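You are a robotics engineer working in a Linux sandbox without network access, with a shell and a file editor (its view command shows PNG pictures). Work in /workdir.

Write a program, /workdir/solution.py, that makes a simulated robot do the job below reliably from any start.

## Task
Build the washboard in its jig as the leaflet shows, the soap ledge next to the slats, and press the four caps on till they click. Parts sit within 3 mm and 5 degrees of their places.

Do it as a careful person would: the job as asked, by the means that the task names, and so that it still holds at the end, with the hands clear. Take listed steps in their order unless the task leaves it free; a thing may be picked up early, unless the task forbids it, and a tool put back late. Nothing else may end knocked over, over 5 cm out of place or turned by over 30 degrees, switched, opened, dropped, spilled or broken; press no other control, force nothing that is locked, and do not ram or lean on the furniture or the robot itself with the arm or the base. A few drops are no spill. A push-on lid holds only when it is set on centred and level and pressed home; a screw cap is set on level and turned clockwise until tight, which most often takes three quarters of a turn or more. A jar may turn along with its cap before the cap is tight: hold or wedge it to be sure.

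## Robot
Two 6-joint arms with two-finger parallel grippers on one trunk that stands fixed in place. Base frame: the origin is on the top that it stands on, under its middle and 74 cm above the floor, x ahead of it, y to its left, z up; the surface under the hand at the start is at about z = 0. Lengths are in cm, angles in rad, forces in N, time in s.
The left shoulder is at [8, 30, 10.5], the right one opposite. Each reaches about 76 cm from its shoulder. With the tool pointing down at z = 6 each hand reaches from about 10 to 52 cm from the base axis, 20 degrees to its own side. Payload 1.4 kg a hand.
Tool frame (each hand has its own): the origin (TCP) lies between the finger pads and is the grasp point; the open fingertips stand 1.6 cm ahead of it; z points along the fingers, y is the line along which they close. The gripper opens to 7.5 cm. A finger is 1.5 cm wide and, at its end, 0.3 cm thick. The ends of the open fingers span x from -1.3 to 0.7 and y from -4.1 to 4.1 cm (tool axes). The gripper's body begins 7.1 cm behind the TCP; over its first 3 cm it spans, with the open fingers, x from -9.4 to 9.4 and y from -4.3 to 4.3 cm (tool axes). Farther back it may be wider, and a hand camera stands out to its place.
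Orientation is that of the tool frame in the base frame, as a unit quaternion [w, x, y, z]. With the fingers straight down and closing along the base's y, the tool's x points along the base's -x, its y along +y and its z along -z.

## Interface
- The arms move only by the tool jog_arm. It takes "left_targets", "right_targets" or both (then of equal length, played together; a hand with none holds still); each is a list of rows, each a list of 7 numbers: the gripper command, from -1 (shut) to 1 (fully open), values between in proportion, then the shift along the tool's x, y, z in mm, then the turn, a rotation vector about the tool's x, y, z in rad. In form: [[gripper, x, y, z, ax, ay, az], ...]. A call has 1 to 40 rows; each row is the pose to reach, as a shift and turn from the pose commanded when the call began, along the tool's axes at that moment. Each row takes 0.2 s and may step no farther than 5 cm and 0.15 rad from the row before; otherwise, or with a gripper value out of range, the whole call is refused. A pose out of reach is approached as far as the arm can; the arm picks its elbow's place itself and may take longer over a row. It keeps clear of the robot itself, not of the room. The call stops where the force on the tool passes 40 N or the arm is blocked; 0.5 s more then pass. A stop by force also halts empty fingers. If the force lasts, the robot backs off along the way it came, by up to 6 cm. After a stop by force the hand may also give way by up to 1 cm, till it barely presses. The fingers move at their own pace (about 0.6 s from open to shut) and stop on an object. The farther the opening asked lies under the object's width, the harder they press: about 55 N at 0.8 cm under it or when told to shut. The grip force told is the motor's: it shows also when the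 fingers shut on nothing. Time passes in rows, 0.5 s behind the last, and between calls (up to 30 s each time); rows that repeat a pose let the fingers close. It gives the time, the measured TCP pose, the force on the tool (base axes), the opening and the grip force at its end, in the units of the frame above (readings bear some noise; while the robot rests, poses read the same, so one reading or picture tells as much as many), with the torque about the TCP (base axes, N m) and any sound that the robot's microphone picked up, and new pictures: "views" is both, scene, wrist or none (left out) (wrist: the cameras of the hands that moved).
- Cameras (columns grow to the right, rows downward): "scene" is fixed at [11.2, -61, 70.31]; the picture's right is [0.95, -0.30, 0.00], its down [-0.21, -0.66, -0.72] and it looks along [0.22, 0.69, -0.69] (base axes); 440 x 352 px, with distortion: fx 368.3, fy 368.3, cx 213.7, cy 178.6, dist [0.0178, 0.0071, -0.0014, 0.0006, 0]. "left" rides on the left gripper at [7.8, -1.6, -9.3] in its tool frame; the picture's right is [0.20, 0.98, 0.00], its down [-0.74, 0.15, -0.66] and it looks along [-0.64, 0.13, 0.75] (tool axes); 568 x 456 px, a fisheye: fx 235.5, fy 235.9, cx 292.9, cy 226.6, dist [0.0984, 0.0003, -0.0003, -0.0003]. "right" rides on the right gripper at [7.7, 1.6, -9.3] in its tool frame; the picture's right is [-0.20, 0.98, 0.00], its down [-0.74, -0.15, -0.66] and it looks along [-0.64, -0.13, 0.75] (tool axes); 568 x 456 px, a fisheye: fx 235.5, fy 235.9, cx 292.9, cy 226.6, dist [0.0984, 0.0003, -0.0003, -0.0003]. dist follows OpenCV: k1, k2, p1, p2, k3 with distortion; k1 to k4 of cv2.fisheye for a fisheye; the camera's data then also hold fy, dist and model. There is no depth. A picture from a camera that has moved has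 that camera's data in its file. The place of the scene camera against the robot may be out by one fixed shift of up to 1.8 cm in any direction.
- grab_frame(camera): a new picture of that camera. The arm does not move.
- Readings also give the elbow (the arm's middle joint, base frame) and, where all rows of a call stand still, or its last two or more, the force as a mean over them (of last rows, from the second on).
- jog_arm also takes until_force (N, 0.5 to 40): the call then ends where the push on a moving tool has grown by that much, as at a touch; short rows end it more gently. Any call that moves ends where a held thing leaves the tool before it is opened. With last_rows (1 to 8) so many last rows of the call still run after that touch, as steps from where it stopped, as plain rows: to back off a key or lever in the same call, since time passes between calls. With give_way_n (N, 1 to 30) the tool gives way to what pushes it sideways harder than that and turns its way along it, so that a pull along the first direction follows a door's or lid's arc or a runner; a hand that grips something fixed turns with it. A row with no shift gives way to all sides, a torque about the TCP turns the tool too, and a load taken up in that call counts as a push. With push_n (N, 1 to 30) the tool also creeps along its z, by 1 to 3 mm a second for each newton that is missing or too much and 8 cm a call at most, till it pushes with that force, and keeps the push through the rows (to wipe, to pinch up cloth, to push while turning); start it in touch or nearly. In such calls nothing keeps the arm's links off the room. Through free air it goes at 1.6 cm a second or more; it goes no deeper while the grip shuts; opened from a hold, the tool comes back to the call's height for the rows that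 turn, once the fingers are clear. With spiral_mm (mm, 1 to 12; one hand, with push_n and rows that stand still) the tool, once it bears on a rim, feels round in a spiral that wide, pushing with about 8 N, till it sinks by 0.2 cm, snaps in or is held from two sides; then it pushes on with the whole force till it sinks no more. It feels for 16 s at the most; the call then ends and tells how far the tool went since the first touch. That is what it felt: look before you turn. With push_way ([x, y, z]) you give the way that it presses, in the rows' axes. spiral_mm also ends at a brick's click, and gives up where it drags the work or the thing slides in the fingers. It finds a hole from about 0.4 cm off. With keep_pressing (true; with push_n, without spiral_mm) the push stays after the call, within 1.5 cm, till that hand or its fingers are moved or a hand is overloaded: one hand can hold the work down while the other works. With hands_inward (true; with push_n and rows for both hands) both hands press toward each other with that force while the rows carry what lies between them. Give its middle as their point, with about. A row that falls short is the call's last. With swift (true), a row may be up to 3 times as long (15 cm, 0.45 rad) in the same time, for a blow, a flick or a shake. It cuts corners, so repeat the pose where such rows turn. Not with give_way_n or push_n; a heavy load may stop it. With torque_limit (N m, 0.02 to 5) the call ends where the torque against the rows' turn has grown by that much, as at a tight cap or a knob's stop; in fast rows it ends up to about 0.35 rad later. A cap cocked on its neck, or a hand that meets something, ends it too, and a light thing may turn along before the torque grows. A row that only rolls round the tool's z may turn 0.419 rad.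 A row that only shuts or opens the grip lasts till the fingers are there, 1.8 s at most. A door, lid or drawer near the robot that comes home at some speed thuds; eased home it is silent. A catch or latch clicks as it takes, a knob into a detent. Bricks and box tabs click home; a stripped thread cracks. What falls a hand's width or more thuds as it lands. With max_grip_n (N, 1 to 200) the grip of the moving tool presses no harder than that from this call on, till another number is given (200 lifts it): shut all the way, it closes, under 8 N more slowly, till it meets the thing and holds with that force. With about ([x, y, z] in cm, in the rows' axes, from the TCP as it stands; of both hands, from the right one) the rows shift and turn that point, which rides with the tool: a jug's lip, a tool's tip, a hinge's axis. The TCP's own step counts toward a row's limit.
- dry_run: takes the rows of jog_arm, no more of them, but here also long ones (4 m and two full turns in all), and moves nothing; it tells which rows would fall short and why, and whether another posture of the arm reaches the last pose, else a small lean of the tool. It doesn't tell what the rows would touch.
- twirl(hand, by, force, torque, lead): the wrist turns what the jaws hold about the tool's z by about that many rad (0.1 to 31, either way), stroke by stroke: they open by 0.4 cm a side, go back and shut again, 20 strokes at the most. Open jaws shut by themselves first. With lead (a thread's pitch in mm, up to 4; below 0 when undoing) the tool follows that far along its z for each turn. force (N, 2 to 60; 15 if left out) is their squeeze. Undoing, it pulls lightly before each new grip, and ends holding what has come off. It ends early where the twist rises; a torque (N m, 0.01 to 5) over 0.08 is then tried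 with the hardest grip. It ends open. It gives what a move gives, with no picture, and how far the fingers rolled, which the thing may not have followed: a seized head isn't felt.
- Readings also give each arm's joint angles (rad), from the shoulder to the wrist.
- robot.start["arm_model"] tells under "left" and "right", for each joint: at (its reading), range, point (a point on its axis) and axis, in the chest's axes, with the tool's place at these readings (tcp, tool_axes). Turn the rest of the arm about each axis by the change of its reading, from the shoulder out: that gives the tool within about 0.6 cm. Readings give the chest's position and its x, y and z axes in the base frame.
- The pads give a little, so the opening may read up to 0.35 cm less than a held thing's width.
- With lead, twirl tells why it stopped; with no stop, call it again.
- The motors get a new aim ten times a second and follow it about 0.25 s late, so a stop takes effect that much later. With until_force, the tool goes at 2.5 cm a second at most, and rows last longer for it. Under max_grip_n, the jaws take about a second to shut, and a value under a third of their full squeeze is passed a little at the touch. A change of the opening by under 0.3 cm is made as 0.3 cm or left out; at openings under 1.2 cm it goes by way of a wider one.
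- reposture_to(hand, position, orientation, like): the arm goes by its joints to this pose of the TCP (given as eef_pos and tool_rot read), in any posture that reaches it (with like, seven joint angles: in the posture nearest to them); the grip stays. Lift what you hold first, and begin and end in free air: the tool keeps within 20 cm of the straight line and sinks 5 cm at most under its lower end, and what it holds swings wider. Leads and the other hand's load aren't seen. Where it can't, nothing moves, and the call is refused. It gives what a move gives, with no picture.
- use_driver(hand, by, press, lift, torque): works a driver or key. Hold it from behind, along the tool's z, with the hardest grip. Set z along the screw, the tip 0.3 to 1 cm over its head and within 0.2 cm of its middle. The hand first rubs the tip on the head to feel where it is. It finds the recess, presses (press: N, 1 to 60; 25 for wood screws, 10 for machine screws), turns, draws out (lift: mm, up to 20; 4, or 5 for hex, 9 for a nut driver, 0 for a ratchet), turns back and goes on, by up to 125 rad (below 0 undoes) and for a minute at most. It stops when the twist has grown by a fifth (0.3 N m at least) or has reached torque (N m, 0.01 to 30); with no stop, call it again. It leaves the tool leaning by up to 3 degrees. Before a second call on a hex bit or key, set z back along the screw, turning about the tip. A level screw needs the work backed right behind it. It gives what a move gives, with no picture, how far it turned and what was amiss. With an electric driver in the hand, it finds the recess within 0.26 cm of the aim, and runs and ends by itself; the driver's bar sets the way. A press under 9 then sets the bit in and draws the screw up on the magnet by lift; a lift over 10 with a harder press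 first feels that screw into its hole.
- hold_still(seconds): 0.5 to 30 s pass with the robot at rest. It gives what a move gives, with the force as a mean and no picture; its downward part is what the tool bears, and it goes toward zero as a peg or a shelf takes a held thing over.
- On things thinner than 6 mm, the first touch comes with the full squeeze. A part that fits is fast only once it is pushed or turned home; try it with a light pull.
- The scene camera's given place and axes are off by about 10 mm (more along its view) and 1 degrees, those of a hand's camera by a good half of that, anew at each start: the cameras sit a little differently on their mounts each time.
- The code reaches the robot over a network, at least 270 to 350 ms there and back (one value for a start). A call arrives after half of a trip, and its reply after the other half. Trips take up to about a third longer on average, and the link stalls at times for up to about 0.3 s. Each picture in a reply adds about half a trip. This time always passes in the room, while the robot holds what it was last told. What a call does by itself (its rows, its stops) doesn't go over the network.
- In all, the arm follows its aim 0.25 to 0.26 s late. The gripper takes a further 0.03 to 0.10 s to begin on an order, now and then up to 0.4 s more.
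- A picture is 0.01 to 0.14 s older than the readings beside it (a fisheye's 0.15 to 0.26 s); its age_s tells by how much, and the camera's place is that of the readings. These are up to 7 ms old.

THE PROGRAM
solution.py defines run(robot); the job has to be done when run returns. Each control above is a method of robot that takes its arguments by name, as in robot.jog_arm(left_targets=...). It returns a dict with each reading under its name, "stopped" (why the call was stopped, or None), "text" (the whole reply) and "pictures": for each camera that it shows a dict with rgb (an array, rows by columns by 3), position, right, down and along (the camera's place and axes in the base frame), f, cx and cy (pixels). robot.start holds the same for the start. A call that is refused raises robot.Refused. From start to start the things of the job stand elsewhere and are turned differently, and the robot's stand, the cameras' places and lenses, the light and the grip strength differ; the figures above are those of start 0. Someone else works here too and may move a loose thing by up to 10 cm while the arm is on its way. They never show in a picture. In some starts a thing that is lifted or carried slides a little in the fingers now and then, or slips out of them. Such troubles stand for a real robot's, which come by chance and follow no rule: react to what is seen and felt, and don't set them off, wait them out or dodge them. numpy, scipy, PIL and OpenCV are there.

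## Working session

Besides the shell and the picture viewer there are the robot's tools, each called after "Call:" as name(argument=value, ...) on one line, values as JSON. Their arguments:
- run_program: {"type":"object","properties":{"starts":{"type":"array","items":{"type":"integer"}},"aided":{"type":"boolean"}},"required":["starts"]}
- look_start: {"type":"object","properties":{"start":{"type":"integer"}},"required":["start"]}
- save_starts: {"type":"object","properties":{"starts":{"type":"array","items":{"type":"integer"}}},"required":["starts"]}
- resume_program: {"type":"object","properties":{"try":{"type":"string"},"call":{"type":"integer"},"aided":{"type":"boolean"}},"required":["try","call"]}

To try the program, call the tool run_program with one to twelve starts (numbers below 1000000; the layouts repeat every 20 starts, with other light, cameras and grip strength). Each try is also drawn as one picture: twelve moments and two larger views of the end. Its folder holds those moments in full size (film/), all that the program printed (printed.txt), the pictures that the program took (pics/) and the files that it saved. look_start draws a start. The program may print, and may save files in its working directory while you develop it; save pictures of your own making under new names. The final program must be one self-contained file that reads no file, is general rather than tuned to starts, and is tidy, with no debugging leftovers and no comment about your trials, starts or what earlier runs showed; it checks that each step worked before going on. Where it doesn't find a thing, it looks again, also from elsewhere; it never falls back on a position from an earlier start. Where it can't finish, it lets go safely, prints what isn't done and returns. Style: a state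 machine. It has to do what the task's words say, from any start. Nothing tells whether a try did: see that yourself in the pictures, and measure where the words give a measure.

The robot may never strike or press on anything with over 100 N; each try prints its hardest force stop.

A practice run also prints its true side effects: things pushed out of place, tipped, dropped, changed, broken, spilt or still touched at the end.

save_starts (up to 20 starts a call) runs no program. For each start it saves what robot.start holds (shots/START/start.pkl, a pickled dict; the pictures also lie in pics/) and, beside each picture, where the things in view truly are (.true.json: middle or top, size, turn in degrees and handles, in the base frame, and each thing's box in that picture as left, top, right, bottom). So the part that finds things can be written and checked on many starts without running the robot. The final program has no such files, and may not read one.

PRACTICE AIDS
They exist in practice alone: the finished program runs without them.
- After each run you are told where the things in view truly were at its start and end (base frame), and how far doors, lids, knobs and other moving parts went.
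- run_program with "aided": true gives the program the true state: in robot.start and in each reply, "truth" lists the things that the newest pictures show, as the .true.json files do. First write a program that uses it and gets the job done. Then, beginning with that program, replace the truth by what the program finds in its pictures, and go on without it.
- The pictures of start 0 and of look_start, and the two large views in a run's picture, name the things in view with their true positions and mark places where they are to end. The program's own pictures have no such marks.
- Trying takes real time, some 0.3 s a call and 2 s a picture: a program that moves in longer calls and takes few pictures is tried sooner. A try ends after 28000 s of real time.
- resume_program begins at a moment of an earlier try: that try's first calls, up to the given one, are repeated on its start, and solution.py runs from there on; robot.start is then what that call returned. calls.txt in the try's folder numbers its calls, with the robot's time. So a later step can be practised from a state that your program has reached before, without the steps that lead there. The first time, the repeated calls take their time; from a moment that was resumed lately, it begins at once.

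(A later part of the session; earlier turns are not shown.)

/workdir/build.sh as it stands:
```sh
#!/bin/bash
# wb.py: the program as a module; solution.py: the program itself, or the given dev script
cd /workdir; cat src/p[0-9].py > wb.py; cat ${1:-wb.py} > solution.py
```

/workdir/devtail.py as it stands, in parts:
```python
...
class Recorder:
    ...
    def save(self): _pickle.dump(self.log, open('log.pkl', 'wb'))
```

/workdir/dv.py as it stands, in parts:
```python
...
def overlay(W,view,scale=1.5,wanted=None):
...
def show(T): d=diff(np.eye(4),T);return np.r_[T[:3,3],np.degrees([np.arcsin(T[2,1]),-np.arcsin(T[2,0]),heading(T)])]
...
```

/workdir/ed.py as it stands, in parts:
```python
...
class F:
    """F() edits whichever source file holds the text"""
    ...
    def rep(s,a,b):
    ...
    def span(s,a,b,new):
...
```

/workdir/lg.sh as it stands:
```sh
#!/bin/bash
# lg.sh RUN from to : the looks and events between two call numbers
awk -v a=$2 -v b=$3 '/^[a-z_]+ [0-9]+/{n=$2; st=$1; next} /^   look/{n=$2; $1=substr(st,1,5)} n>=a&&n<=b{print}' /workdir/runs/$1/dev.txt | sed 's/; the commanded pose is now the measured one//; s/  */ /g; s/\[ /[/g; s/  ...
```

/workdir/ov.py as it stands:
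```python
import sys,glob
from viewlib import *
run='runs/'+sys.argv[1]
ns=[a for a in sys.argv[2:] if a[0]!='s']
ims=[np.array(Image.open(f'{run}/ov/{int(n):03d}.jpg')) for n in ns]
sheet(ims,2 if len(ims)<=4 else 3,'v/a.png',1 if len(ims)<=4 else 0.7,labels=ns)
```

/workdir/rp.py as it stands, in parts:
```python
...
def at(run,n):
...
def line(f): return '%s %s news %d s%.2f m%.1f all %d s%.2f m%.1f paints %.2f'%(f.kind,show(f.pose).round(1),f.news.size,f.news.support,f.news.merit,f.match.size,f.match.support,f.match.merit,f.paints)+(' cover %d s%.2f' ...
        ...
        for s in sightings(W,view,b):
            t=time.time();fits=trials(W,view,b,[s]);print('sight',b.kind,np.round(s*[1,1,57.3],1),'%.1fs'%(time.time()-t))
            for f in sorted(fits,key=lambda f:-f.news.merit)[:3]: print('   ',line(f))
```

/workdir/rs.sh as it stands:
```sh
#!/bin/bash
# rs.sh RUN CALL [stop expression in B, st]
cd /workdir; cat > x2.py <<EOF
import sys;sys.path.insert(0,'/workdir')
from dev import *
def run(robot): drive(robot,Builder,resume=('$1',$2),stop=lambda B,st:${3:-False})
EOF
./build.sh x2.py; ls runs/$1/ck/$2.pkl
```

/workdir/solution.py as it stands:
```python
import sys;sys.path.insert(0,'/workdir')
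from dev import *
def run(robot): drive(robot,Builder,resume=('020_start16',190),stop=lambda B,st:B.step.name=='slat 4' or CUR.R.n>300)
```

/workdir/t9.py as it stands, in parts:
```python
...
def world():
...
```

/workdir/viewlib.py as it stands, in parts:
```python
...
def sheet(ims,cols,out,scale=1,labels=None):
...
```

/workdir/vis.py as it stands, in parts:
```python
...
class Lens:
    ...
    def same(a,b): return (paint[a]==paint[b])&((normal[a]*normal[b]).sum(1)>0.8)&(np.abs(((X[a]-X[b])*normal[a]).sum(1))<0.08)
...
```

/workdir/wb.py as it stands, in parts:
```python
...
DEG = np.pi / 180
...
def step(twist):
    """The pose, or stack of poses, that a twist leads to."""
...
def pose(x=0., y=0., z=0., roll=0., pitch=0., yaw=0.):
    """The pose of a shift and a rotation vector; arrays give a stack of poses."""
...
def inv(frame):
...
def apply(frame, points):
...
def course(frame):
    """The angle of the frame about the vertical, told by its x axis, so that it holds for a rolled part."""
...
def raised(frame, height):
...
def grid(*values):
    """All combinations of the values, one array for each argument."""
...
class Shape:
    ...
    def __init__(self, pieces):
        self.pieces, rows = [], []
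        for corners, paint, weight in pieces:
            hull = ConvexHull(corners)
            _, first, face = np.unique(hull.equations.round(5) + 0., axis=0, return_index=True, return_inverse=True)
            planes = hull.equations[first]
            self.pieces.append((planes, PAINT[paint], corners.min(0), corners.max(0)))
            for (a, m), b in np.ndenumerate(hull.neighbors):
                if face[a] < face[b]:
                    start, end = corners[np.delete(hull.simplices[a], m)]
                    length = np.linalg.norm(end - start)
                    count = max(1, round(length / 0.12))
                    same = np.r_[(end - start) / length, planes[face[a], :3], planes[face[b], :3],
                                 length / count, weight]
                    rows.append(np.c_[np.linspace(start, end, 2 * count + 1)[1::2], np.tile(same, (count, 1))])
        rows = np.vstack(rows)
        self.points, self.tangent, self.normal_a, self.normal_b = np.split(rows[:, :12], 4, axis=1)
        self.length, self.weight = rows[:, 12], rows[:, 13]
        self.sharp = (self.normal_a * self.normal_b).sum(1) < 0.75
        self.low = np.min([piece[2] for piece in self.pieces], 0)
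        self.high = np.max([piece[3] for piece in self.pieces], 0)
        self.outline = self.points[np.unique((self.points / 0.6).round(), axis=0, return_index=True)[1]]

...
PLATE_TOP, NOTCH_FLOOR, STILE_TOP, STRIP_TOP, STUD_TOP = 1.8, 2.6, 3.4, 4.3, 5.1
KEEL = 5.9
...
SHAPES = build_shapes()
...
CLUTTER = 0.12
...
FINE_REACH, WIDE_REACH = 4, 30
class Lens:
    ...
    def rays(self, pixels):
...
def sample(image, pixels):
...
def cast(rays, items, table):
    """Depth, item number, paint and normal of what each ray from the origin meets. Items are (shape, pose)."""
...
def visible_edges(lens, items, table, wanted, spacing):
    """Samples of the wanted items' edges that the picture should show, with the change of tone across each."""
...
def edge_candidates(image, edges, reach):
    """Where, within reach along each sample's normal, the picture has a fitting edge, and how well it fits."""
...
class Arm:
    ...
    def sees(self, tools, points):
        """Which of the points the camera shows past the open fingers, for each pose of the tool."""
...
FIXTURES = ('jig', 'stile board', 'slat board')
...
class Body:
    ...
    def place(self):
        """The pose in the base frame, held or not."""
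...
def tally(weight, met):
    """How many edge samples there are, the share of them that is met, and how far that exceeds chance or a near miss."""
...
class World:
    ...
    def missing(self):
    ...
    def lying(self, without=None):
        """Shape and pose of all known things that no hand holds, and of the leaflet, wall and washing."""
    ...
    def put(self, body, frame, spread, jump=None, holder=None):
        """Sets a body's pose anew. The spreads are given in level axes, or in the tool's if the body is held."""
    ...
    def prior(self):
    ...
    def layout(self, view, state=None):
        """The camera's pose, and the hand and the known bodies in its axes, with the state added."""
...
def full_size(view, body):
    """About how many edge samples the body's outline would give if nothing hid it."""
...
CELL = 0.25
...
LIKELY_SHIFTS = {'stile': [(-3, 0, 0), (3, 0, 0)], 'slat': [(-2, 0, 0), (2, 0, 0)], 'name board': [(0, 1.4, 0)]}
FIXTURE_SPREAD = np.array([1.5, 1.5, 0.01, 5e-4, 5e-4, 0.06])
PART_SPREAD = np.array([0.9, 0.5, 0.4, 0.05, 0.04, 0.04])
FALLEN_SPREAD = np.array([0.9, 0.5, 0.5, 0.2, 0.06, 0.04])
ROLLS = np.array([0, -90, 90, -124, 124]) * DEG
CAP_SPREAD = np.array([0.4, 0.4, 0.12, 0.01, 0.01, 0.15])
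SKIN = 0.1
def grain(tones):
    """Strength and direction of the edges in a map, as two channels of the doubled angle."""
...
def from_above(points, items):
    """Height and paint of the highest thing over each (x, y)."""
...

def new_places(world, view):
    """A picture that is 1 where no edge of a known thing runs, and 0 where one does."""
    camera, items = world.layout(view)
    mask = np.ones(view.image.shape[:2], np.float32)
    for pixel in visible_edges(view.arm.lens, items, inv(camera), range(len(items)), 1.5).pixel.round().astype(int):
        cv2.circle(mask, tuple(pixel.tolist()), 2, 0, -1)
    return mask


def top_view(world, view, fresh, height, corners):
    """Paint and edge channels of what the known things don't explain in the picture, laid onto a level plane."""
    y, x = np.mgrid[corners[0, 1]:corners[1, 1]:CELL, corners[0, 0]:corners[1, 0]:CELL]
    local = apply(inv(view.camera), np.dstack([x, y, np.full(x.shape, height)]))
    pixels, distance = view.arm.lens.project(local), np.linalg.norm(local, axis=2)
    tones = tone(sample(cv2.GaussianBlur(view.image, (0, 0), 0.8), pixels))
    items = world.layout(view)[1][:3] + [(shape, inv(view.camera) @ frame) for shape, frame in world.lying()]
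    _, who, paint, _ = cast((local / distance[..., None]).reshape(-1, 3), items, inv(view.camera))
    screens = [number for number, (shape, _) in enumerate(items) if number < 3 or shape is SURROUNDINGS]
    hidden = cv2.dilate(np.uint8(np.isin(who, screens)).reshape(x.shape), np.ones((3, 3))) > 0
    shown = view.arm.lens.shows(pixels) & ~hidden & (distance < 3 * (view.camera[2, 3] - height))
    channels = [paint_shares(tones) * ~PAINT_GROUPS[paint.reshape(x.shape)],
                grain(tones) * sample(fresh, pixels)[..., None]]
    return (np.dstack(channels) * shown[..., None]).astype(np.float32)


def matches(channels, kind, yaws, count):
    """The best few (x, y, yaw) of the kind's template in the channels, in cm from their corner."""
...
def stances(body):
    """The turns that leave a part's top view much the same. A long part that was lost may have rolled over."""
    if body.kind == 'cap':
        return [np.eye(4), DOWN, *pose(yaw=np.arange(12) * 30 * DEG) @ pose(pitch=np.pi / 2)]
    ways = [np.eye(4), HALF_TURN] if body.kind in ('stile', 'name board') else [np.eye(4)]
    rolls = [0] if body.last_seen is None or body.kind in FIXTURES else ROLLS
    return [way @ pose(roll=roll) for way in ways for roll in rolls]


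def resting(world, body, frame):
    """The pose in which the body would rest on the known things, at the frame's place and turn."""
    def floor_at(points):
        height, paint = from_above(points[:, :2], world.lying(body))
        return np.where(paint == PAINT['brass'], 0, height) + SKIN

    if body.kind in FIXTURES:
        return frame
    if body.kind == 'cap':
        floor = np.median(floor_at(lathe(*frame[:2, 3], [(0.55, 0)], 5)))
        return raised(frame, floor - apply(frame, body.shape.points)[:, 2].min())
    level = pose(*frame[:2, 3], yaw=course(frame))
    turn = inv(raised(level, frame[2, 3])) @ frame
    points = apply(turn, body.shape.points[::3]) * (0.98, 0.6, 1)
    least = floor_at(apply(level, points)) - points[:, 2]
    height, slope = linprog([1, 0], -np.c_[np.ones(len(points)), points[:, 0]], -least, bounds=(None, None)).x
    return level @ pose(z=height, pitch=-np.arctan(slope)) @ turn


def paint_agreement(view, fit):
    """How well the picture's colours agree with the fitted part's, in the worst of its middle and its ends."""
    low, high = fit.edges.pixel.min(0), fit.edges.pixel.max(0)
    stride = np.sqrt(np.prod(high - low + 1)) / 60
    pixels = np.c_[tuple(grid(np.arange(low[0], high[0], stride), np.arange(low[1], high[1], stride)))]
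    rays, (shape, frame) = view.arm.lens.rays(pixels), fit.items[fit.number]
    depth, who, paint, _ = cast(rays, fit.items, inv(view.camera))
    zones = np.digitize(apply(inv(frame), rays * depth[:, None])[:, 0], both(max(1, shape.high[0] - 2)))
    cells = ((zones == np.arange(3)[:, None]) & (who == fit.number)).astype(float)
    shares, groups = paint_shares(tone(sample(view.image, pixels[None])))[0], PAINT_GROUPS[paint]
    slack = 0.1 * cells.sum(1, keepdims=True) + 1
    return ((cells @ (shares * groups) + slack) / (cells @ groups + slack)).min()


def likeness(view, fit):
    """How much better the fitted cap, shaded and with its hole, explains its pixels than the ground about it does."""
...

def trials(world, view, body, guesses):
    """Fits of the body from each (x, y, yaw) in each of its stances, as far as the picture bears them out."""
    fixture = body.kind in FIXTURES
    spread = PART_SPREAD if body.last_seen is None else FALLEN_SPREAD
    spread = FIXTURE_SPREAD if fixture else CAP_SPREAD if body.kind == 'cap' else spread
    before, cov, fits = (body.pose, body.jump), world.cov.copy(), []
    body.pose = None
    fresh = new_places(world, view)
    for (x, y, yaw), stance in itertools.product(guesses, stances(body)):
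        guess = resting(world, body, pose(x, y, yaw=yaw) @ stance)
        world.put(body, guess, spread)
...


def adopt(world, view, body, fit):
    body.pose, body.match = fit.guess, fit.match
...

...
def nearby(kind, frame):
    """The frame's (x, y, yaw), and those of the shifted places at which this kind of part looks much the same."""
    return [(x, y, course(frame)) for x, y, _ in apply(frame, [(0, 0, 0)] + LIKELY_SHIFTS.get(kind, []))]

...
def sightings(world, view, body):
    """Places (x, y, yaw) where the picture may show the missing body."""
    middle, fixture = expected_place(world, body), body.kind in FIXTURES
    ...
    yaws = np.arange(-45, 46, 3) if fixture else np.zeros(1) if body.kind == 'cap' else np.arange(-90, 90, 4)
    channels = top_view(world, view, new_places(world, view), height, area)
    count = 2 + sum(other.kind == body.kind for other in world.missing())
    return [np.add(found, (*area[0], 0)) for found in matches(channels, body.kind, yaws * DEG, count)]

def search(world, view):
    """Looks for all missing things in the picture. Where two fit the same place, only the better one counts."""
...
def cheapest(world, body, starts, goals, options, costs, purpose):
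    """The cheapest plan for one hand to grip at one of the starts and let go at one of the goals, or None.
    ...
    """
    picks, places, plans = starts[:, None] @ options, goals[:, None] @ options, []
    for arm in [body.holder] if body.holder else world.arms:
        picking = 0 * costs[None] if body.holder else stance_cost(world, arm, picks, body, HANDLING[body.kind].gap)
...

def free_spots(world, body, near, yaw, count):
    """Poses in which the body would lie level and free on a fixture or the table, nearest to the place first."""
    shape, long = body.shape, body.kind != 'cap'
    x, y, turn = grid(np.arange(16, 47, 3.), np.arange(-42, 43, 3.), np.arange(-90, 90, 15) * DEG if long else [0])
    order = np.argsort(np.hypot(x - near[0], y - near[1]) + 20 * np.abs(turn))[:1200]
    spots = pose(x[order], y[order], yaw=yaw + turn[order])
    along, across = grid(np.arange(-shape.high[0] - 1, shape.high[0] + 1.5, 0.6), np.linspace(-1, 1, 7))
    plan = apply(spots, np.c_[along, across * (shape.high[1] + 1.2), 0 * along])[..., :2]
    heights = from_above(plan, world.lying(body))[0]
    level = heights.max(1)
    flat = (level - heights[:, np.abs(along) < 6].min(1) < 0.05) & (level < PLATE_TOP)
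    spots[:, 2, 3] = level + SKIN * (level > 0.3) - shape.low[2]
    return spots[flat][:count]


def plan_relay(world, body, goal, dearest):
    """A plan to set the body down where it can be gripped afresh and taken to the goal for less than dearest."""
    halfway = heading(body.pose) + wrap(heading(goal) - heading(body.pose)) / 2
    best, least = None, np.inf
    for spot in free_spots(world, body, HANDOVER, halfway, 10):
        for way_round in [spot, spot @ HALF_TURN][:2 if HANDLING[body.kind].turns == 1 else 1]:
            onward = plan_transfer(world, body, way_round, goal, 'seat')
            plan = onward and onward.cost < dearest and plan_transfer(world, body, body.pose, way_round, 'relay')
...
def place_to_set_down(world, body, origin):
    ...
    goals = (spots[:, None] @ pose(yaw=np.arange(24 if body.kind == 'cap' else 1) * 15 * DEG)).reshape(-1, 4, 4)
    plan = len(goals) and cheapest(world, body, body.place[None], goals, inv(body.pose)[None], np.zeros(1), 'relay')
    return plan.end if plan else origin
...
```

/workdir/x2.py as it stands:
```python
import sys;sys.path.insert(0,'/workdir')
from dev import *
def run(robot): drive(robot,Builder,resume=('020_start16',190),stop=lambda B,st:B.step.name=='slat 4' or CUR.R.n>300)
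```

View /workdir/v/a.png

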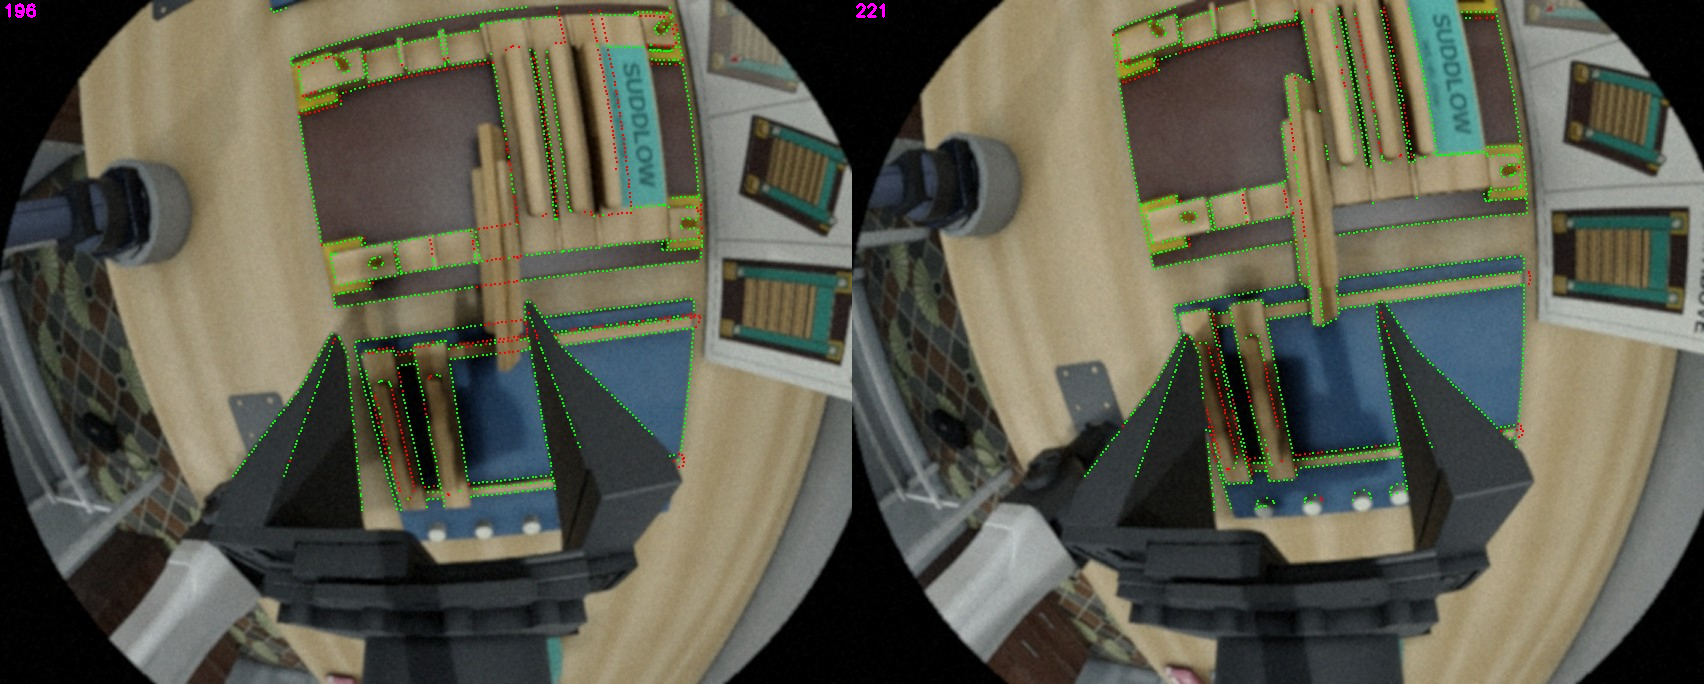

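```bash
cd /workdir && cp -r src src_v3 && cat > e1.py <<'EOF'
from ed import F
f=F()
f.span('def new_places(world, view):','def top_view','''def explained(world, view):
    """The known things' edge samples, how well each is met, and a picture fresh that is 0 where they run, else 1."""
    camera, items = world.layout(view)
    edges = visible_edges(view.arm.lens, items, inv(camera), range(len(items)), 1.5)
    offsets, quality = edge_candidates(view.image, edges, FINE_REACH)
    total = (quality * np.exp(-0.5 * offsets ** 2)).sum(1)
    edges.met, edges.fresh = total / (total + CLUTTER), np.ones(view.image.shape[:2], np.float32)
    for pixel in edges.pixel.round().astype(int):
        cv2.circle(edges.fresh, tuple(pixel.tolist()), 2, 0, -1)
    return edges


''')
f.rep('def top_view(world, view, fresh, height, corners):','def top_view(world, view, height, corners):')
f.rep('grain(tones) * sample(fresh, pixels)[..., None]]','grain(tones) * sample(explained(world, view).fresh, pixels)[..., None]]')
f.rep('channels = top_view(world, view, new_places(world, view), height, area)','channels = top_view(world, view, height, area)')
f.rep('''    return [np.add(found, (*area[0], 0)) for found in matches(channels, body.kind, yaws * DEG, count)]''',
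'''    return [(np.r_[area[0] + (x, y), height], yaw) for x, y, yaw in matches(channels, body.kind, yaws * DEG, count)]''')
f.rep('"""Places (x, y, yaw) where the picture may show the missing body."""','"""Pairs of a point and a yaw at which the picture may show the missing body\'s middle."""')
f.rep('''    rolls = [0] if body.last_seen is None or body.kind in FIXTURES else ROLLS
    return [way @ pose(roll=roll) for way in ways for roll in rolls]''','''    rolls = () if body.last_seen is None else ROLLS.get(body.kind, ())
    return [way @ pose(roll=roll * DEG) for way in ways for roll in (0, *rolls, *np.negative(rolls))]''')
f.rep("ROLLS = np.array([0, -90, 90, -124, 124]) * DEG","ROLLS = {'slat': (59, 90, 124), 'stile': (90,), 'strip': (90,)}")
f.rep('''    if body.kind in FIXTURES:
        return frame
    if body.kind == 'cap':
        floor''','''    if body.kind in FIXTURES:
        return raised(frame, -frame[2, 3])
    if body.kind == 'cap':
        floor''')
f.rep('def paint_agreement(view, fit):','''def resting_in_sight(world, view, body, point, turn):
    """The pose in which the body would rest, so turned, with its middle on the line of sight to the point."""
    sight = point - view.camera[:3, 3]
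    for _ in range(2):
        frame = resting(world, body, pose(*point) @ turn @ pose(*-body.shape.middle))
        point = point + sight * (apply(frame, body.shape.middle)[0, 2] - point[2]) / min(sight[2], -1)
    return frame


def paint_agreement(view, fit):''')
f.rep('''        self.outline = self.points''','''        self.middle = np.average(self.points, 0, self.length) * (0, 0, 1)
        self.outline = self.points''')
f.span('def trials(world, view, body, guesses):','def adopt','''def novelty(view, known, fit):
    """The tally of a fit's edges that no known thing explains, and of the known edges that it would hide."""
    own = fit.edges.weight * known.fresh[tuple(fit.edges.pixel.round().astype(int).T[::-1])]
    hidden = cast(view.arm.lens.rays(known.pixel), fit.items, inv(view.camera))[1] == fit.number
    return tally(np.r_[own, known.weight[hidden] / 2], np.r_[fit.met, 1 - known.met[hidden]])


def trials(world, view, body, guesses):
    """Fits of the body from each sighting in each of its stances, as far as the picture bears them out."""
    fixture = body.kind in FIXTURES
    spread = PART_SPREAD if body.last_seen is None else FALLEN_SPREAD
    spread = FIXTURE_SPREAD if fixture else CAP_SPREAD if body.kind == 'cap' else spread
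    before, cov, fits = (body.pose, body.jump), world.cov.copy(), []
    body.pose = None
    known = explained(world, view)
    for (point, yaw), stance in itertools.product(guesses, stances(body)):
        guess = resting_in_sight(world, view, body, point, pose(yaw=yaw) @ stance)
        world.put(body, guess, spread)
        fit = world.fit(view, world.prior(), [body])
        fit.kind, fit.number = body.kind, 3 + world.known().index(body)
        fit.guess, fit.pose = guess, guess @ step(fit.belief[0][body.slot])
        fit.news = novelty(view, known, fit)
        fit.shown = view.arm.sees(view.camera @ inv(view.arm.eye), apply(fit.pose, body.shape.outline)).mean()
        if fit.news.support > 0.5 and fit.news.size > 0.35 * full_size(view, body):
            fit.paints = 1 if fixture else paint_agreement(view, fit)
            if body.kind == 'cap':
                fit.paints = min(1, 1.5 * fit.paints)
                fit.news.merit = fit.match.merit = fit.match.merit + likeness(view, fit)
            fits += [fit] * int(fit.paints > 0.45)
    (body.pose, body.jump), world.cov = before, cov
    return fits


''')
f.rep('''    """The frame's (x, y, yaw), and those of the shifted places at which this kind of part looks much the same."""
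    return [(x, y, course(frame)) for x, y, _ in apply(frame, [(0, 0, 0)] + LIKELY_SHIFTS.get(kind, []))]''',
'''    """The frame as a sighting, and the shifted ones at which this kind of part looks much the same."""
    points = apply(frame, SHAPES[kind].middle + ([(0, 0, 0)] + LIKELY_SHIFTS.get(kind, [])))
    return [(point, course(frame)) for point in points]''')
f.span('def free_spots(world, body, near, yaw, count):','def plan_relay','''def free_spots(world, body, near, yaw, count):
    """Poses in which the body would lie level and free on a fixture or the table, nearest to the place first."""
    (length, width, _), turns = body.shape.high, [0] if body.kind == 'cap' else np.arange(-90, 90, 15) * DEG
    x, y, turn = grid(np.arange(16., 47), np.arange(-42., 43), turns)
    order = np.argsort(np.hypot(x - near[0], y - near[1]) + 20 * np.abs(turn))
    spots = pose(x, y, yaw=yaw + turn)[order]
    along = np.linspace(-length - 1.2, length + 1.2, int(2 * length / 0.6) + 5)
    across = np.linspace(-width - 1.2, width + 1.2, 7)
    underside = np.where(np.abs(along) < KEEL + 0.5, body.shape.low[2], 0)[:, None]
    relief = from_above(np.dstack(np.mgrid[-4:68:CELL, -60:60:CELL]), world.lying(body))[0]
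    cells = (apply(spots, np.c_[tuple(grid(along, across, [0]))])[..., :2] - (-4, -60)) / CELL
    cells = tuple(cells.round().astype(int).reshape(len(spots), len(along), len(across), 2).transpose(3, 0, 1, 2))
    level = (cv2.dilate(relief, np.ones((3, 3)))[cells] - underside).max((1, 2))
    borne = (relief[cells] - underside > level[:, None, None] - 0.05)[..., np.abs(across) < width + 0.3].all(2)
    ends = [borne[:, (side * along > 0.3 * length) & (side * along < length - 0.2)].any(1) for side in (-1, 1)]
    spots[:, 2, 3] = level + SKIN * (level + body.shape.low[2] > 0.3)
    free = np.flatnonzero(ends[0] & ends[1] & (level + body.shape.low[2] < PLATE_TOP))
    first = np.unique(np.c_[x // 3, y // 3, turn][order][free], axis=0, return_index=True)[1]
    return spots[free[np.sort(first)[:count]]]


''')
f.rep('''    picks, places, plans = starts[:, None] @ options, goals[:, None] @ options, []
    for arm in [body.holder] if body.holder else world.arms:''','''    if not len(goals):
        return None
    picks, places, plans = starts[:, None] @ options, goals[:, None] @ options, []
    for arm in [body.holder] if body.holder else world.arms:''')
f.rep("plan = len(goals) and cheapest(world, body, body.place[None], goals","plan = cheapest(world, body, body.place[None], goals")
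F('rp.py').rep("np.round(s*[1,1,57.3],1)","np.round(s[0],1),round(s[1]*57.3)")
EOF
python e1.py && ./build.sh && python rp.py 023_start16 196 && python rp.py 023_start16 221; cat t8.py | head -50
```

```text
sight slat [39.4 -2.1  2.5] -90 0.5s
    slat [38.9 -2.7  6.  54.5  0.6 90.2] news 138 s0.53 m-2.3 all 63 s0.53 m-1.2 paints 0.48
sight slat [39.4 -3.8  2.5] -90 0.5s
sight slat [31.9 -8.8  2.5] 86 0.5s
    slat [31.9 -9.   3.1 -3.2  7.8 86.5] news 123 s0.59 m5.2 all 87 s0.53 m-1.4 paints 0.46
sight slat [31.8 -9.3  2.5] 86 0.5s
    slat [31.7 -9.7  3.8 65.5  0.9 84.4] news 168 s0.64 m15.8 all 130 s0.63 m10.9 paints 0.60
    slat [ 31.1  -9.6   3.8  87.6  -0.1 -97.4] news 107 s0.69 m15.2 all 78 s0.67 m9.0 paints 0.57
    slat [ 31.8 -10.1   2.9  -0.2   1.1  86.6] news 110 s0.67 m13.2 all 89 s0.57 m2.1 paints 0.73
sight slat [32.1 -7.1  2.5] 86 0.5s
    slat [ 33.2  -8.2   4.2 -83.    0.2  86.5] news 125 s0.52 m-3.7 all 74 s0.51 m-3.0 paints 0.68
    slat [ 32.6  -8.2   3.6 -60.1   2.6  88.3] news 162 s0.52 m-4.6 all 118 s0.49 m-7.1 paints 0.53
    slat [ 33.2  -7.9   4.4 -62.9  -0.4 -92.9] news 145 s0.51 m-6.2 all 89 s0.51 m-3.2 paints 0.54
sight slat [32.1 -5.3  2.5] 86 0.4s
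    slat [31.3 -5.6  3.6 78.1  3.7 66.9] news 83 s0.50 m-4.0 all 66 s0.43 m-7.9 paints 0.52
"""why true things are not adopted: replays the first looks of a run"""
from dv import *
import wb,glob,t7,os
def is_true(k,P): return any(k==kk and np.abs(T-P)[:2,3].max()<2.2 and abs(wrap((heading(T)-heading(P))*(2 if k in('slat','strip') else 0 if k=='cap' else 1)))<.2 for kk,T in TR)
_c=wb.convincing
def conv(W,b,f):
    ok=_c(W,b,f);t=is_true(b.kind,f.pose)
    if ok!=t or V: print('  ',KK,'ok' if ok==t else 'REJECTED' if t else 'FALSE',b.kind,show(f.pose).round(1),'n%d shown %.2f s%.2f p%.2f'%(f.news.size,f.shown,f.news.support,f.paints))
    if ok and t: P.setdefault(b.kind,[]).append(round(float(f.paints),2))
    return ok
P={};V=os.environ.get('V')
wb.convincing=conv
for RUN in sys.argv[1:]:
    RUN=glob.glob('runs/'+RUN+'*')[0][5:];print(RUN);M=[]
    L=load(RUN);R=Fake(L);W=World(R);TR=t7.layout(int(RUN.split('start')[1])%20)
    for KK,a in zip(range(int(os.environ.get('N',5))),looks(L,W,R)):
        if not W.missing(): break
        view=W.look(a);search(W,view);M.append(len(W.missing()))
    print('   missing',M,[b.kind for b in W.missing()])
print({k:sorted(v)[:5] for k,v in P.items()})
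```

```bash
cd /workdir && cat > rq.py <<'EOF'
"""rq.py RUN n n..: full search replay with the refinement stage"""
from rp import *
import wb
_c=wb.convincing
def conv(W,b,f):
    ok=_c(W,b,f);print('  ','ADOPT' if ok else 'reject',line(f),'shown %.2f'%f.shown);return ok
wb.convincing=conv
ims=[]
for n in sys.argv[2:]:
    B,view=at(sys.argv[1],int(n));print(n,[b.kind for b in B.world.missing()]);t=time.time();search(B.world,view);print('   %.1fs'%(time.time()-t))
    ims.append(overlay(B.world,view,1.5))
from viewlib import sheet
sheet(ims,2,'v/a.png',1 if len(ims)<3 else .7,labels=sys.argv[2:])
EOF
python rq.py 023_start16 196 221; N=5 python t8.py 020_start3 020_start4 020_start10 020_start11 020_start12 020_start15 020_start16 020_start37
```

```text
196 ['slat']
   ADOPT slat [ 31.7 -10.8   3.6  63.8  -0.4  87.3] news 156 s0.72 m26.6 all 124 s0.71 m19.5 paints 0.83 shown 1.00
   3.1s
221 ['slat']
   ADOPT slat [ 31.7 -10.7   3.7  63.8   0.9  84.5] news 163 s0.71 m27.0 all 123 s0.74 m23.8 paints 0.84 shown 1.00
   3.1s
020_start37
   missing [16, 11, 11, 2, 1] ['cap']
020_start4
   0 REJECTED strip [32.6 19.8  1.6 -0.2  0.1  5.1] n134 shown 0.65 s0.71 p0.81
   missing [14, 11, 11, 2, 0] []
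020_start10
   0 REJECTED stile board [38.4 23.  -0.   0.   0.   2.9] n137 shown 0.45 s0.69 p1.00
   0 REJECTED slat board [ 39.7 -27.6  -0.   -0.    0.    3.1] n108 shown 0.06 s0.75 p1.00
   missing [16, 12, 12, 12, 12] ['slat board', 'name board', 'stile', 'slat', 'slat', 'slat', 'slat', 'slat', 'cap', 'cap', 'cap', 'cap']
020_start11
   0 REJECTED stile board [37.6 31.3 -0.  -0.  -0.   1.9] n113 shown 0.25 s0.50 p1.00
   missing [16, 11, 11, 2, 0] []
020_start12
   0 REJECTED slat board [ 40.8 -22.6  -0.   -0.    0.    3.2] n243 shown 0.35 s0.60 p1.00
   missing [16, 13, 13, 4, 2] ['slat', 'cap']
020_start15
   0 REJECTED stile board [36.1 29.5 -0.   0.  -0.  15.6] n88 shown 0.25 s0.62 p1.00
   2 REJECTED slat board [ 40.  -21.8   0.    0.    0.    2.7] n194 shown 0.37 s0.61 p1.00
   missing [16, 16, 16, 16, 8] ['stile board', 'strip', 'strip', 'stile', 'stile', 'slat', 'slat', 'slat']
020_start16
   0 REJECTED stile board [32.8 23.9 -0.   0.  -0.  -6.2] n125 shown 0.38 s0.56 p1.00
   4 REJECTED strip [32.7 31.6  1.7 -0.2 -0.1 -2.7] n139 shown 0.56 s0.69 p0.90
   missing [16, 12, 12, 2, 2] ['strip', 'slat']
020_start37
   missing [16, 11, 11, 2, 1] ['cap']
{'jig': [1.0, 1.0, 1.0, 1.0, 1.0], 'stile board': [1.0, 1.0, 1.0, 1.0, 1.0], 'stile': [0.76, 0.77, 0.77, 0.78, 0.79], 'strip': [0.84, 0.85, 0.88, 0.88, 0.89], 'slat board': [1.0, 1.0, 1.0, 1.0, 1.0], 'name board': [0.72, 0.72, 0.73, 0.77, 0.77], 'slat': [0.65, 0.65, 0.67, 0.76, 0.77], 'cap': [0.61, 0.75, 0.8, 0.9, 0.9]}
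```

```bash
cd /workdir && cat src_v3/p[0-9].py > wb.py && N=5 python t8.py 020_start10 020_start12 020_start15 020_start16; ./build.sh; W=120 ./lg.sh 020_start10 0 12 | head -30;  W=120 ./lg.sh 020_start15 0 12 | head -30
```

```text
020_start10
   0 REJECTED stile board [38.6 22.8 -0.   0.   0.   2.2] n128 shown 0.45 s0.73 p1.00
   missing [16, 12, 12, 4, 4] ['stile', 'slat', 'cap', 'cap']
020_start12
   0 REJECTED stile board [36.6 28.8  0.   0.  -0.   7.1] n114 shown 0.27 s0.50 p1.00
   missing [16, 13, 13, 4, 2] ['slat', 'cap']
020_start15
   0 REJECTED stile board [36.1 29.5 -0.   0.  -0.  15.6] n71 shown 0.25 s0.73 p1.00
   missing [16, 12, 11, 11, 11] ['slat board', 'name board', 'slat', 'slat', 'slat', 'slat', 'slat', 'cap', 'cap', 'cap', 'cap']
020_start16
   0 REJECTED stile board [32.8 23.9  0.   0.  -0.  -6.2] n97 shown 0.38 s0.67 p1.00
   4 REJECTED strip [32.7 31.6  1.7 -0.3 -0.  -3. ] n130 shown 0.56 s0.69 p0.88
   missing [16, 12, 12, 2, 2] ['strip', 'slat']
{'jig': [1.0, 1.0, 1.0, 1.0], 'stile board': [1.0, 1.0, 1.0, 1.0], 'stile': [0.76, 0.77, 0.78, 0.78, 0.79], 'strip': [0.85, 0.88, 0.89, 0.89, 0.92], 'slat board': [1.0, 1.0, 1.0], 'slat': [0.78, 0.78, 0.79, 0.79, 0.79], 'name board': [0.73, 0.76, 0.8], 'cap': [0.8, 0.91, 1.0, 1.0, 1.0]}
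find 3 l
 found jig [39.3 -1.7 0. 0. 0. 2.5] n491 s.79
surve 5 l
 found stile board [38.9 22.8 -0. -0. -0. .4] n367 s.60
 found stile [38.8 25.4 1.7 -0. .2 .4] n208 s.81
 found strip [38.9 20.2 1.6 -2.5 .2 .4] n170 s.82
 found strip [38.9 30.7 1.5 3.4 .3 .5] n152 s.84
surve 9 r
surve 11 r
 found slat board [38.5 -28. 0. 0. -0. .2] n407 s.52
 found slat [39.2 -25. 1.6 .2 -.3 -90.] n107 s.83
 found slat [34.7 -25. 1.6 -.2 -.1 -90.] n88 s.88
 found slat [43.6 -25. 1.5 .4 -.1 -90.] n91 s.86
 found name board [50.1 -25. 1.6 -.4 -.2 -90.1] n108 s.81
 found slat [30.4 -25.1 1.4 -1.2 .3 -89.9] n98 s.80
 found cap [27.7 -37.9 1.5 0. 0. -.2] n21 s.85
 found cap [34.1 -37.4 1.5 -0. 0. 2.7] n20 s.64
find 3 l
 found jig [39.5 4. 0. -0. 0. 4.] n450 s.78
surve 7 l
 WEAK j198 s.48
 found stile board [35.4 29.6 -0. 0. 0. 14.2] n307 s.72
 found stile [35.7 32.2 1.7 1.1 .7 13.5] n238 s.81
 found strip [34.1 37.3 1.5 2.2 -1.2 13.5] n162 s.82
 found strip [36.6 27.1 1.5 .1 .3 14.] n85 s.85
surve 11 r
 WEAK j562 s.45
 found stile [32.6 21.1 1.8 .6 -.3 15.7] n142 s.73
```

```bash
cd /workdir && cat > rr.py <<'EOF'
"""rr.py RUN n kind: all raw fits from the sightings of a kind"""
from rp import *
import wb
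_n=wb.novelty
def nov(view,known,fit):
    t=_n(view,known,fit);hid=cast(view.arm.lens.rays(known.pixel), fit.items, inv(view.camera))[1] == fit.number
    print('   ',show(fit.guess).round(1),'->',show(fit.pose).round(1),'all n%d s%.2f news n%d s%.2f hidden %d s%.2f'%(fit.match.size,fit.match.support,t.size,t.support,known.weight[hid].sum()/2,known.met[hid].mean() if hid.any() else 0));return t
wb.novelty=nov
B,view=at(sys.argv[1],int(sys.argv[2]));W=B.world
b=[b for b in W.missing() if b.kind==sys.argv[3]][0]
trials(W,view,b,sightings(W,view,b))
Image.fromarray(overlay(W,view,1.5)).save('v/a.png')
EOF
python rr.py 020_start10 11 'slat board'; python rr.py 020_start15 7 'stile board'
```

```text
    [ 38.8 -28.2   0.    0.   -0.   -0. ] -> [ 38.5 -28.    0.    0.   -0.    0.2] all n410 s0.52 news n440 s0.49 hidden 32 s0.81
    [ 41.5 -28.2   0.    0.   -0.   -0. ] -> [ 38.6 -28.    0.    0.   -0.    0.3] all n409 s0.52 news n440 s0.50 hidden 32 s0.81
    [ 46.3 -28.2   0.    0.   -0.   -0. ] -> [ 46.2 -28.    0.    0.    0.    0.1] all n404 s0.38 news n422 s0.37 hidden 20 s0.81
    [35.3 28.6  0.   0.  -0.  12. ] -> [35.5 29.5 -0.   0.   0.  13.9] all n313 s0.71 news n320 s0.69 hidden 12 s0.83
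    [36.1 25.3  0.   0.  -0.  12. ] -> [35.7 29.2 -0.   0.   0.  13.4] all n316 s0.71 news n334 s0.68 hidden 20 s0.84
    [34.3 33.6  0.   0.  -0.  15. ] -> [34.3 33.5 -0.   0.   0.  14.5] all n333 s0.32 news n334 s0.32 hidden 2 s0.89
```

```bash
cd /workdir && cat > e1.py <<'EOF'
from ed import F
f=F()
f.rep('''    hidden = cast(view.arm.lens.rays(known.pixel), fit.items, inv(view.camera))[1] == fit.number
''','''    depth, who, _, _ = cast(view.arm.lens.rays(known.pixel), fit.items, inv(view.camera))
    hidden = (who == fit.number) & (depth < np.linalg.norm(known.point, axis=1) - 0.1)
''')
f.rep("if fit.news.support > 0.5 and fit.news.size","if fit.news.support > (0.45 if fixture else 0.5) and fit.news.size")
EOF
python e1.py && ./build.sh && python rq.py 023_start16 196 221;  V=1 N=5 python t8.py 020_start15 | head -20; python ov.py 020_start15 3 7 11 13
```

```text
196 ['slat']
   ADOPT slat [ 31.7 -10.8   3.6  63.8  -0.4  87.3] news 154 s0.72 m26.4 all 124 s0.71 m19.5 paints 0.83 shown 1.00
   3.6s
221 ['slat']
   ADOPT slat [ 31.7 -10.7   3.7  63.8   0.9  84.5] news 163 s0.71 m27.0 all 123 s0.74 m23.8 paints 0.84 shown 1.00
   3.5s
020_start15
   0 ok jig [39.3  3.6  0.  -0.   0.   3. ] n446 shown 0.93 s0.78 p1.00
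   0 REJECTED slat board [ 41.  -22.4  -0.   -0.    0.    3.1] n231 shown 0.34 s0.60 p1.00
   0 REJECTED stile board [36.4 29.2 -0.   0.  -0.  14.6] n72 shown 0.25 s0.72 p1.00
   1 ok stile board [36.4 29.1 -0.   0.   0.  12.6] n299 shown 0.95 s0.74 p1.00
   1 ok stile [35.8 31.6  1.7 -0.2  0.4 12.7] n257 shown 0.98 s0.81 p0.81
   1 ok strip [34.4 36.8  1.4  2.3 -0.9 12.8] n173 shown 1.00 s0.82 p0.94
   1 ok strip [36.8 26.5  1.6 -1.4 -0.3 13. ] n145 shown 0.90 s0.83 p0.85
   1 ok stile [32.9 20.6  1.6 -1.5 -0.1 14.6] n198 shown 0.90 s0.71 p0.80
   2 REJECTED slat board [ 39.6 -22.6   0.    0.    0.    0.6] n191 shown 0.37 s0.61 p1.00
   3 ok slat board [ 39.2 -22.7   0.    0.   -0.   -0. ] n428 shown 0.93 s0.52 p1.00
   3 ok name board [ 51.  -19.5   1.7   0.6   0.1 -89.5] n182 shown 1.00 s0.82 p0.76
   3 ok slat [ 35.7 -19.6   1.6   0.7   0.1 -89.7] n141 shown 1.00 s0.83 p0.74
   3 ok slat [ 44.4 -19.6   1.6   0.5   0.4 -89.6] n189 shown 0.98 s0.67 p0.77
   3 ok slat [ 40.1 -19.8   1.1   2.2   0.3 -90. ] n117 shown 0.80 s0.78 p0.77
   3 ok slat [ 31.1 -19.7   1.6  -0.8  -0.1 -89.7] n93 shown 1.00 s0.83 p0.73
   3 ok cap [ 43.3 -32.5   1.5   0.   -0.   -0.2] n29 shown 1.00 s0.86 p1.00
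   3 ok cap [ 34.3 -31.9   1.5   0.    0.    0.4] n26 shown 1.00 s0.84 p1.00
   3 ok cap [ 28.2 -32.5   1.5   0.   -0.    0.3] n26 shown 1.00 s0.81 p1.00
   3 ok cap [ 39.6 -31.5   1.5  -0.    0.   -0.8] n26 shown 1.00 s0.80 p1.00
```

View /workdir/v/a.png

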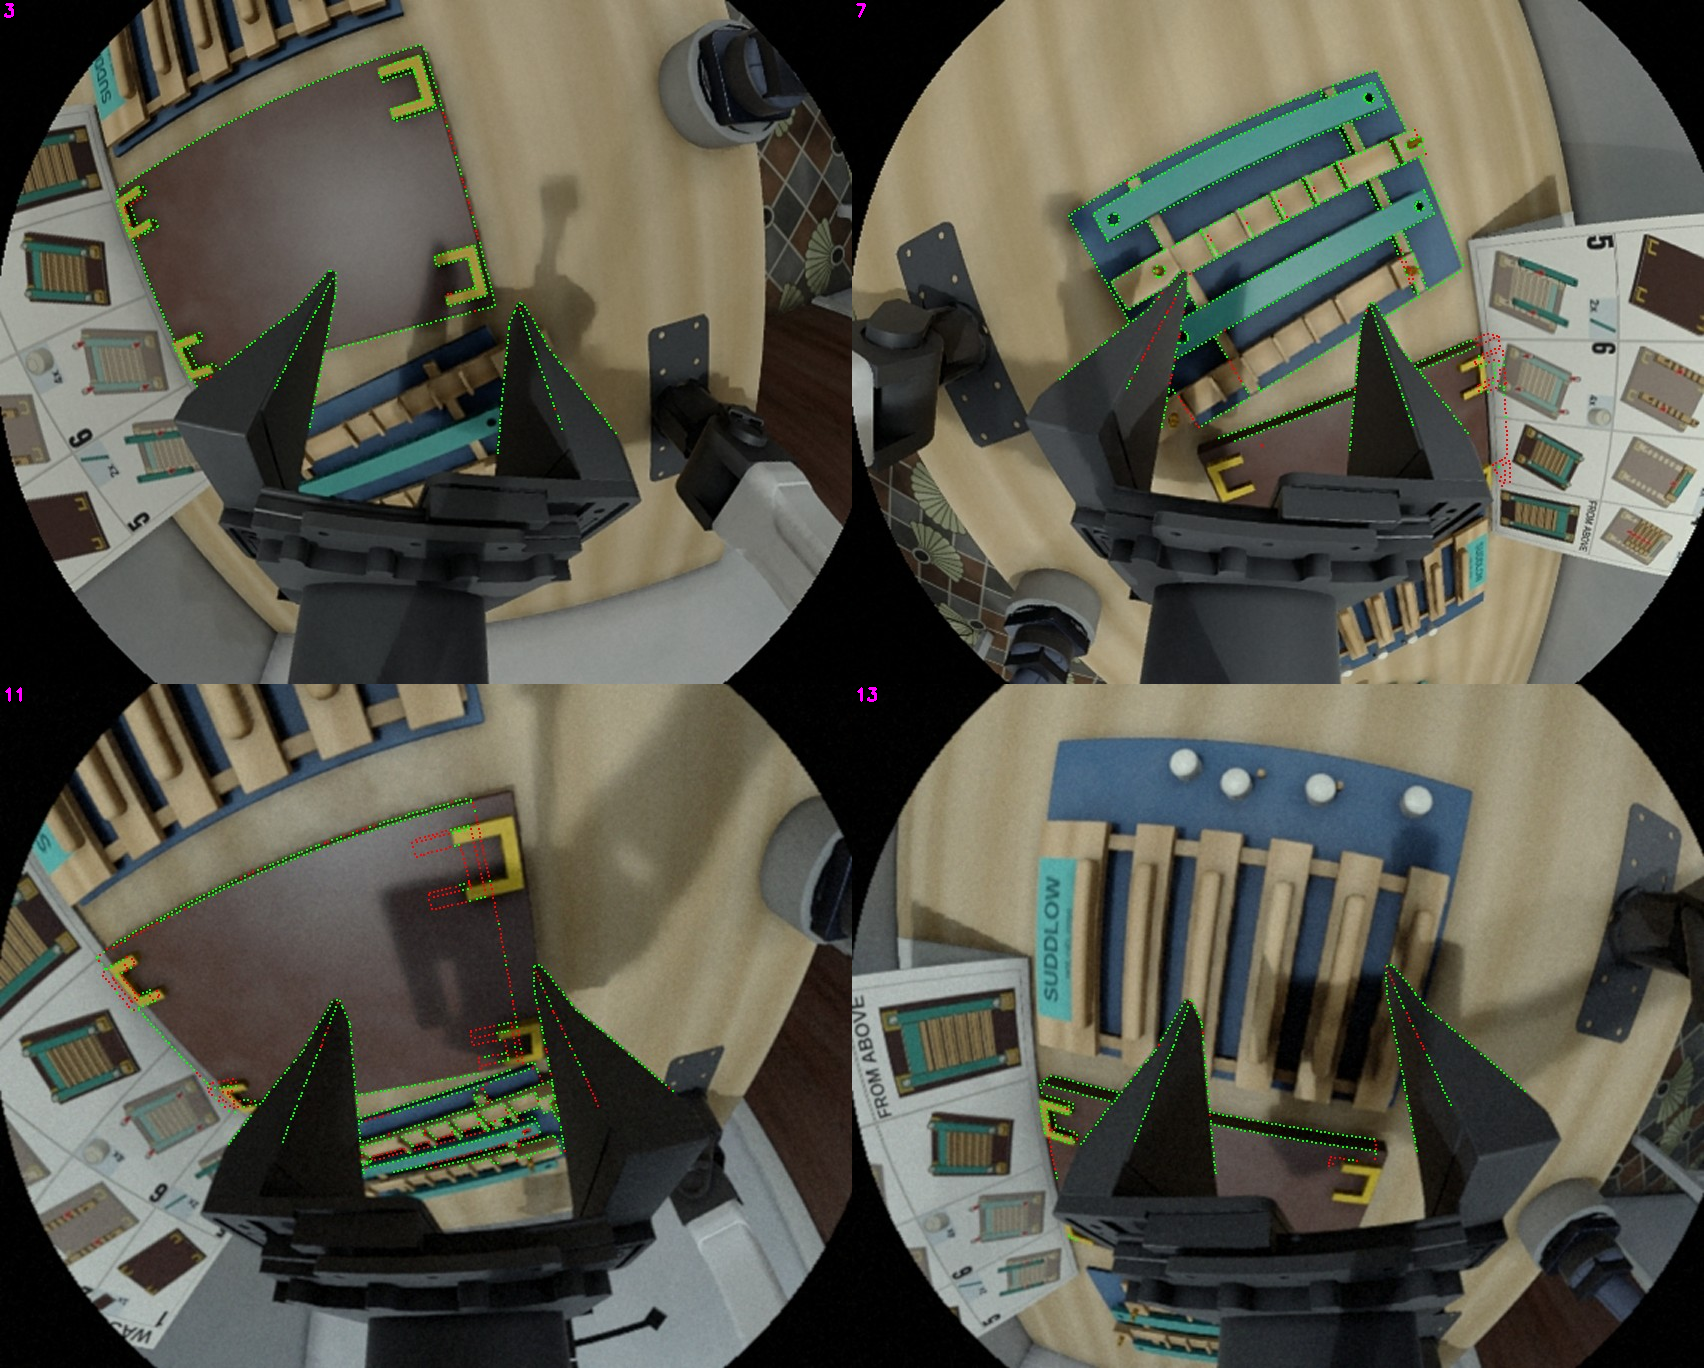

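```bash
cd /workdir && cat > e1.py <<'EOF'
from ed import F
f=F()
f.rep('''        fitted, reach = belief, WIDE_REACH
        while True:''','''        fitted, reach, moved = belief, WIDE_REACH, 0
        while True:''')
f.rep('''            if reach == FINE_REACH:
                break
            reach = max(FINE_REACH, reach // 3)
        return SimpleNamespace(belief=fitted, items=items, edges=edges, met=met, match=tally(edges.weight, met),
''','''            if reach == FINE_REACH:
                moved = np.percentile(np.abs(rows @ (fitted[0] - belief[0])), 80)
                break
            reach = max(FINE_REACH, reach // 3)
        match = tally(edges.weight, met)
        return SimpleNamespace(belief=fitted, items=items, edges=edges, met=met, match=match,
                               sound=match.support > (NEAR_MISS if moved > 8 else CHANCE),
''')
f.rep('''"""Matches the group's edges, or with no group the fingers', from coarse to fine."""''','''"""Matches the group's edges, or with no group the fingers'. A large correction needs more support."""''')
f.rep("belief = fit.belief if fit.match.support > CHANCE else belief","belief = fit.belief if fit.sound else belief")
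f.rep("fit.belief if news and fit.match.support > CHANCE else belief","fit.belief if news and fit.sound else belief")
EOF
python e1.py && ./rs.sh 020_start16 190 "B.step.name=='slat 4' or CUR.R.n>300"
```

```text
runs/020_start16/ck/190.pkl
```

Call:
resume_program(try="020_start16", call=190)

```text
start 16: the program ran to its end; ended at 865 s after 111 calls; force stops 0; side effects: none; picture: runs/024_start16/film.png
truly, at the start (base frame, cm): notched stile middle [31.9, 27.2, 3.3], turned -92.0 degrees; cover strip middle [32.1, 32.4, 2.1], turned -92.0 degrees; notched stile middle [28.7, 16.7, 3.3], turned 85.0 degrees; cover strip middle [31.7, 22.0, 2.1], turned -92.0 degrees; ribbed slat middle [21.2, -25.0, 2.4], turned -90.0 degrees; ribbed slat middle [25.6, -25.0, 2.4], turned -90.0 degrees; ribbed slat middle [30.0, -25.0, 2.4], turned -90.0 degrees; ribbed slat middle [34.4, -25.0, 2.4], turned -90.0 degrees; ribbed slat middle [38.8, -25.0, 2.4], turned -90.0 degrees; name board middle [45.1, -25.0, 2.4], turned -90.0 degrees; stud cap middle [22.8, -37.8, 1.6], turned 90.0 degrees; stud cap middle [27.8, -37.8, 1.6], turned 90.0 degrees; stud cap middle [32.8, -37.8, 1.6], turned 90.0 degrees; stud cap middle [36.5, -37.6, 1.6], turned -18.0 degrees; slat board middle [33.8, -28.0, 0.8], turned -90.0 degrees; stile board middle [31.8, 24.6, 0.8], turned -92.0 degrees
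truly, at the end (base frame, cm): notched stile middle [33.5, -9.4, 3.5], turned -90.0 degrees; cover strip middle [32.1, 32.4, 2.1], turned -92.0 degrees; notched stile middle [33.5, 5.3, 3.5], turned -90.0 degrees; cover strip middle [31.7, 22.0, 2.1], turned -92.0 degrees; ribbed slat middle [21.2, -25.1, 2.4], turned -90.0 degrees; ribbed slat middle [33.4, -25.9, 2.4], turned -110.0 degrees; ribbed slat middle [34.8, -1.9, 3.4], turned -90.0 degrees; ribbed slat middle [37.8, -2.0, 3.4], turned -90.0 degrees; ribbed slat middle [31.5, -14.6, 3.4], turned -92.0 degrees; name board middle [42.2, -1.9, 3.4], turned -90.0 degrees; stud cap middle [22.8, -37.9, 1.6], turned 90.0 degrees; stud cap middle [27.8, -37.9, 1.6], turned 90.0 degrees; stud cap middle [32.8, -37.9, 1.6], turned 90.0 degrees; stud cap middle [36.6, -37.7, 1.6], turned -18.0 degrees; slat board middle [33.8, -28.1, 0.8], turned -90.0 degrees; stile board middle [31.8, 24.6, 0.8], turned -92.0 degrees
```

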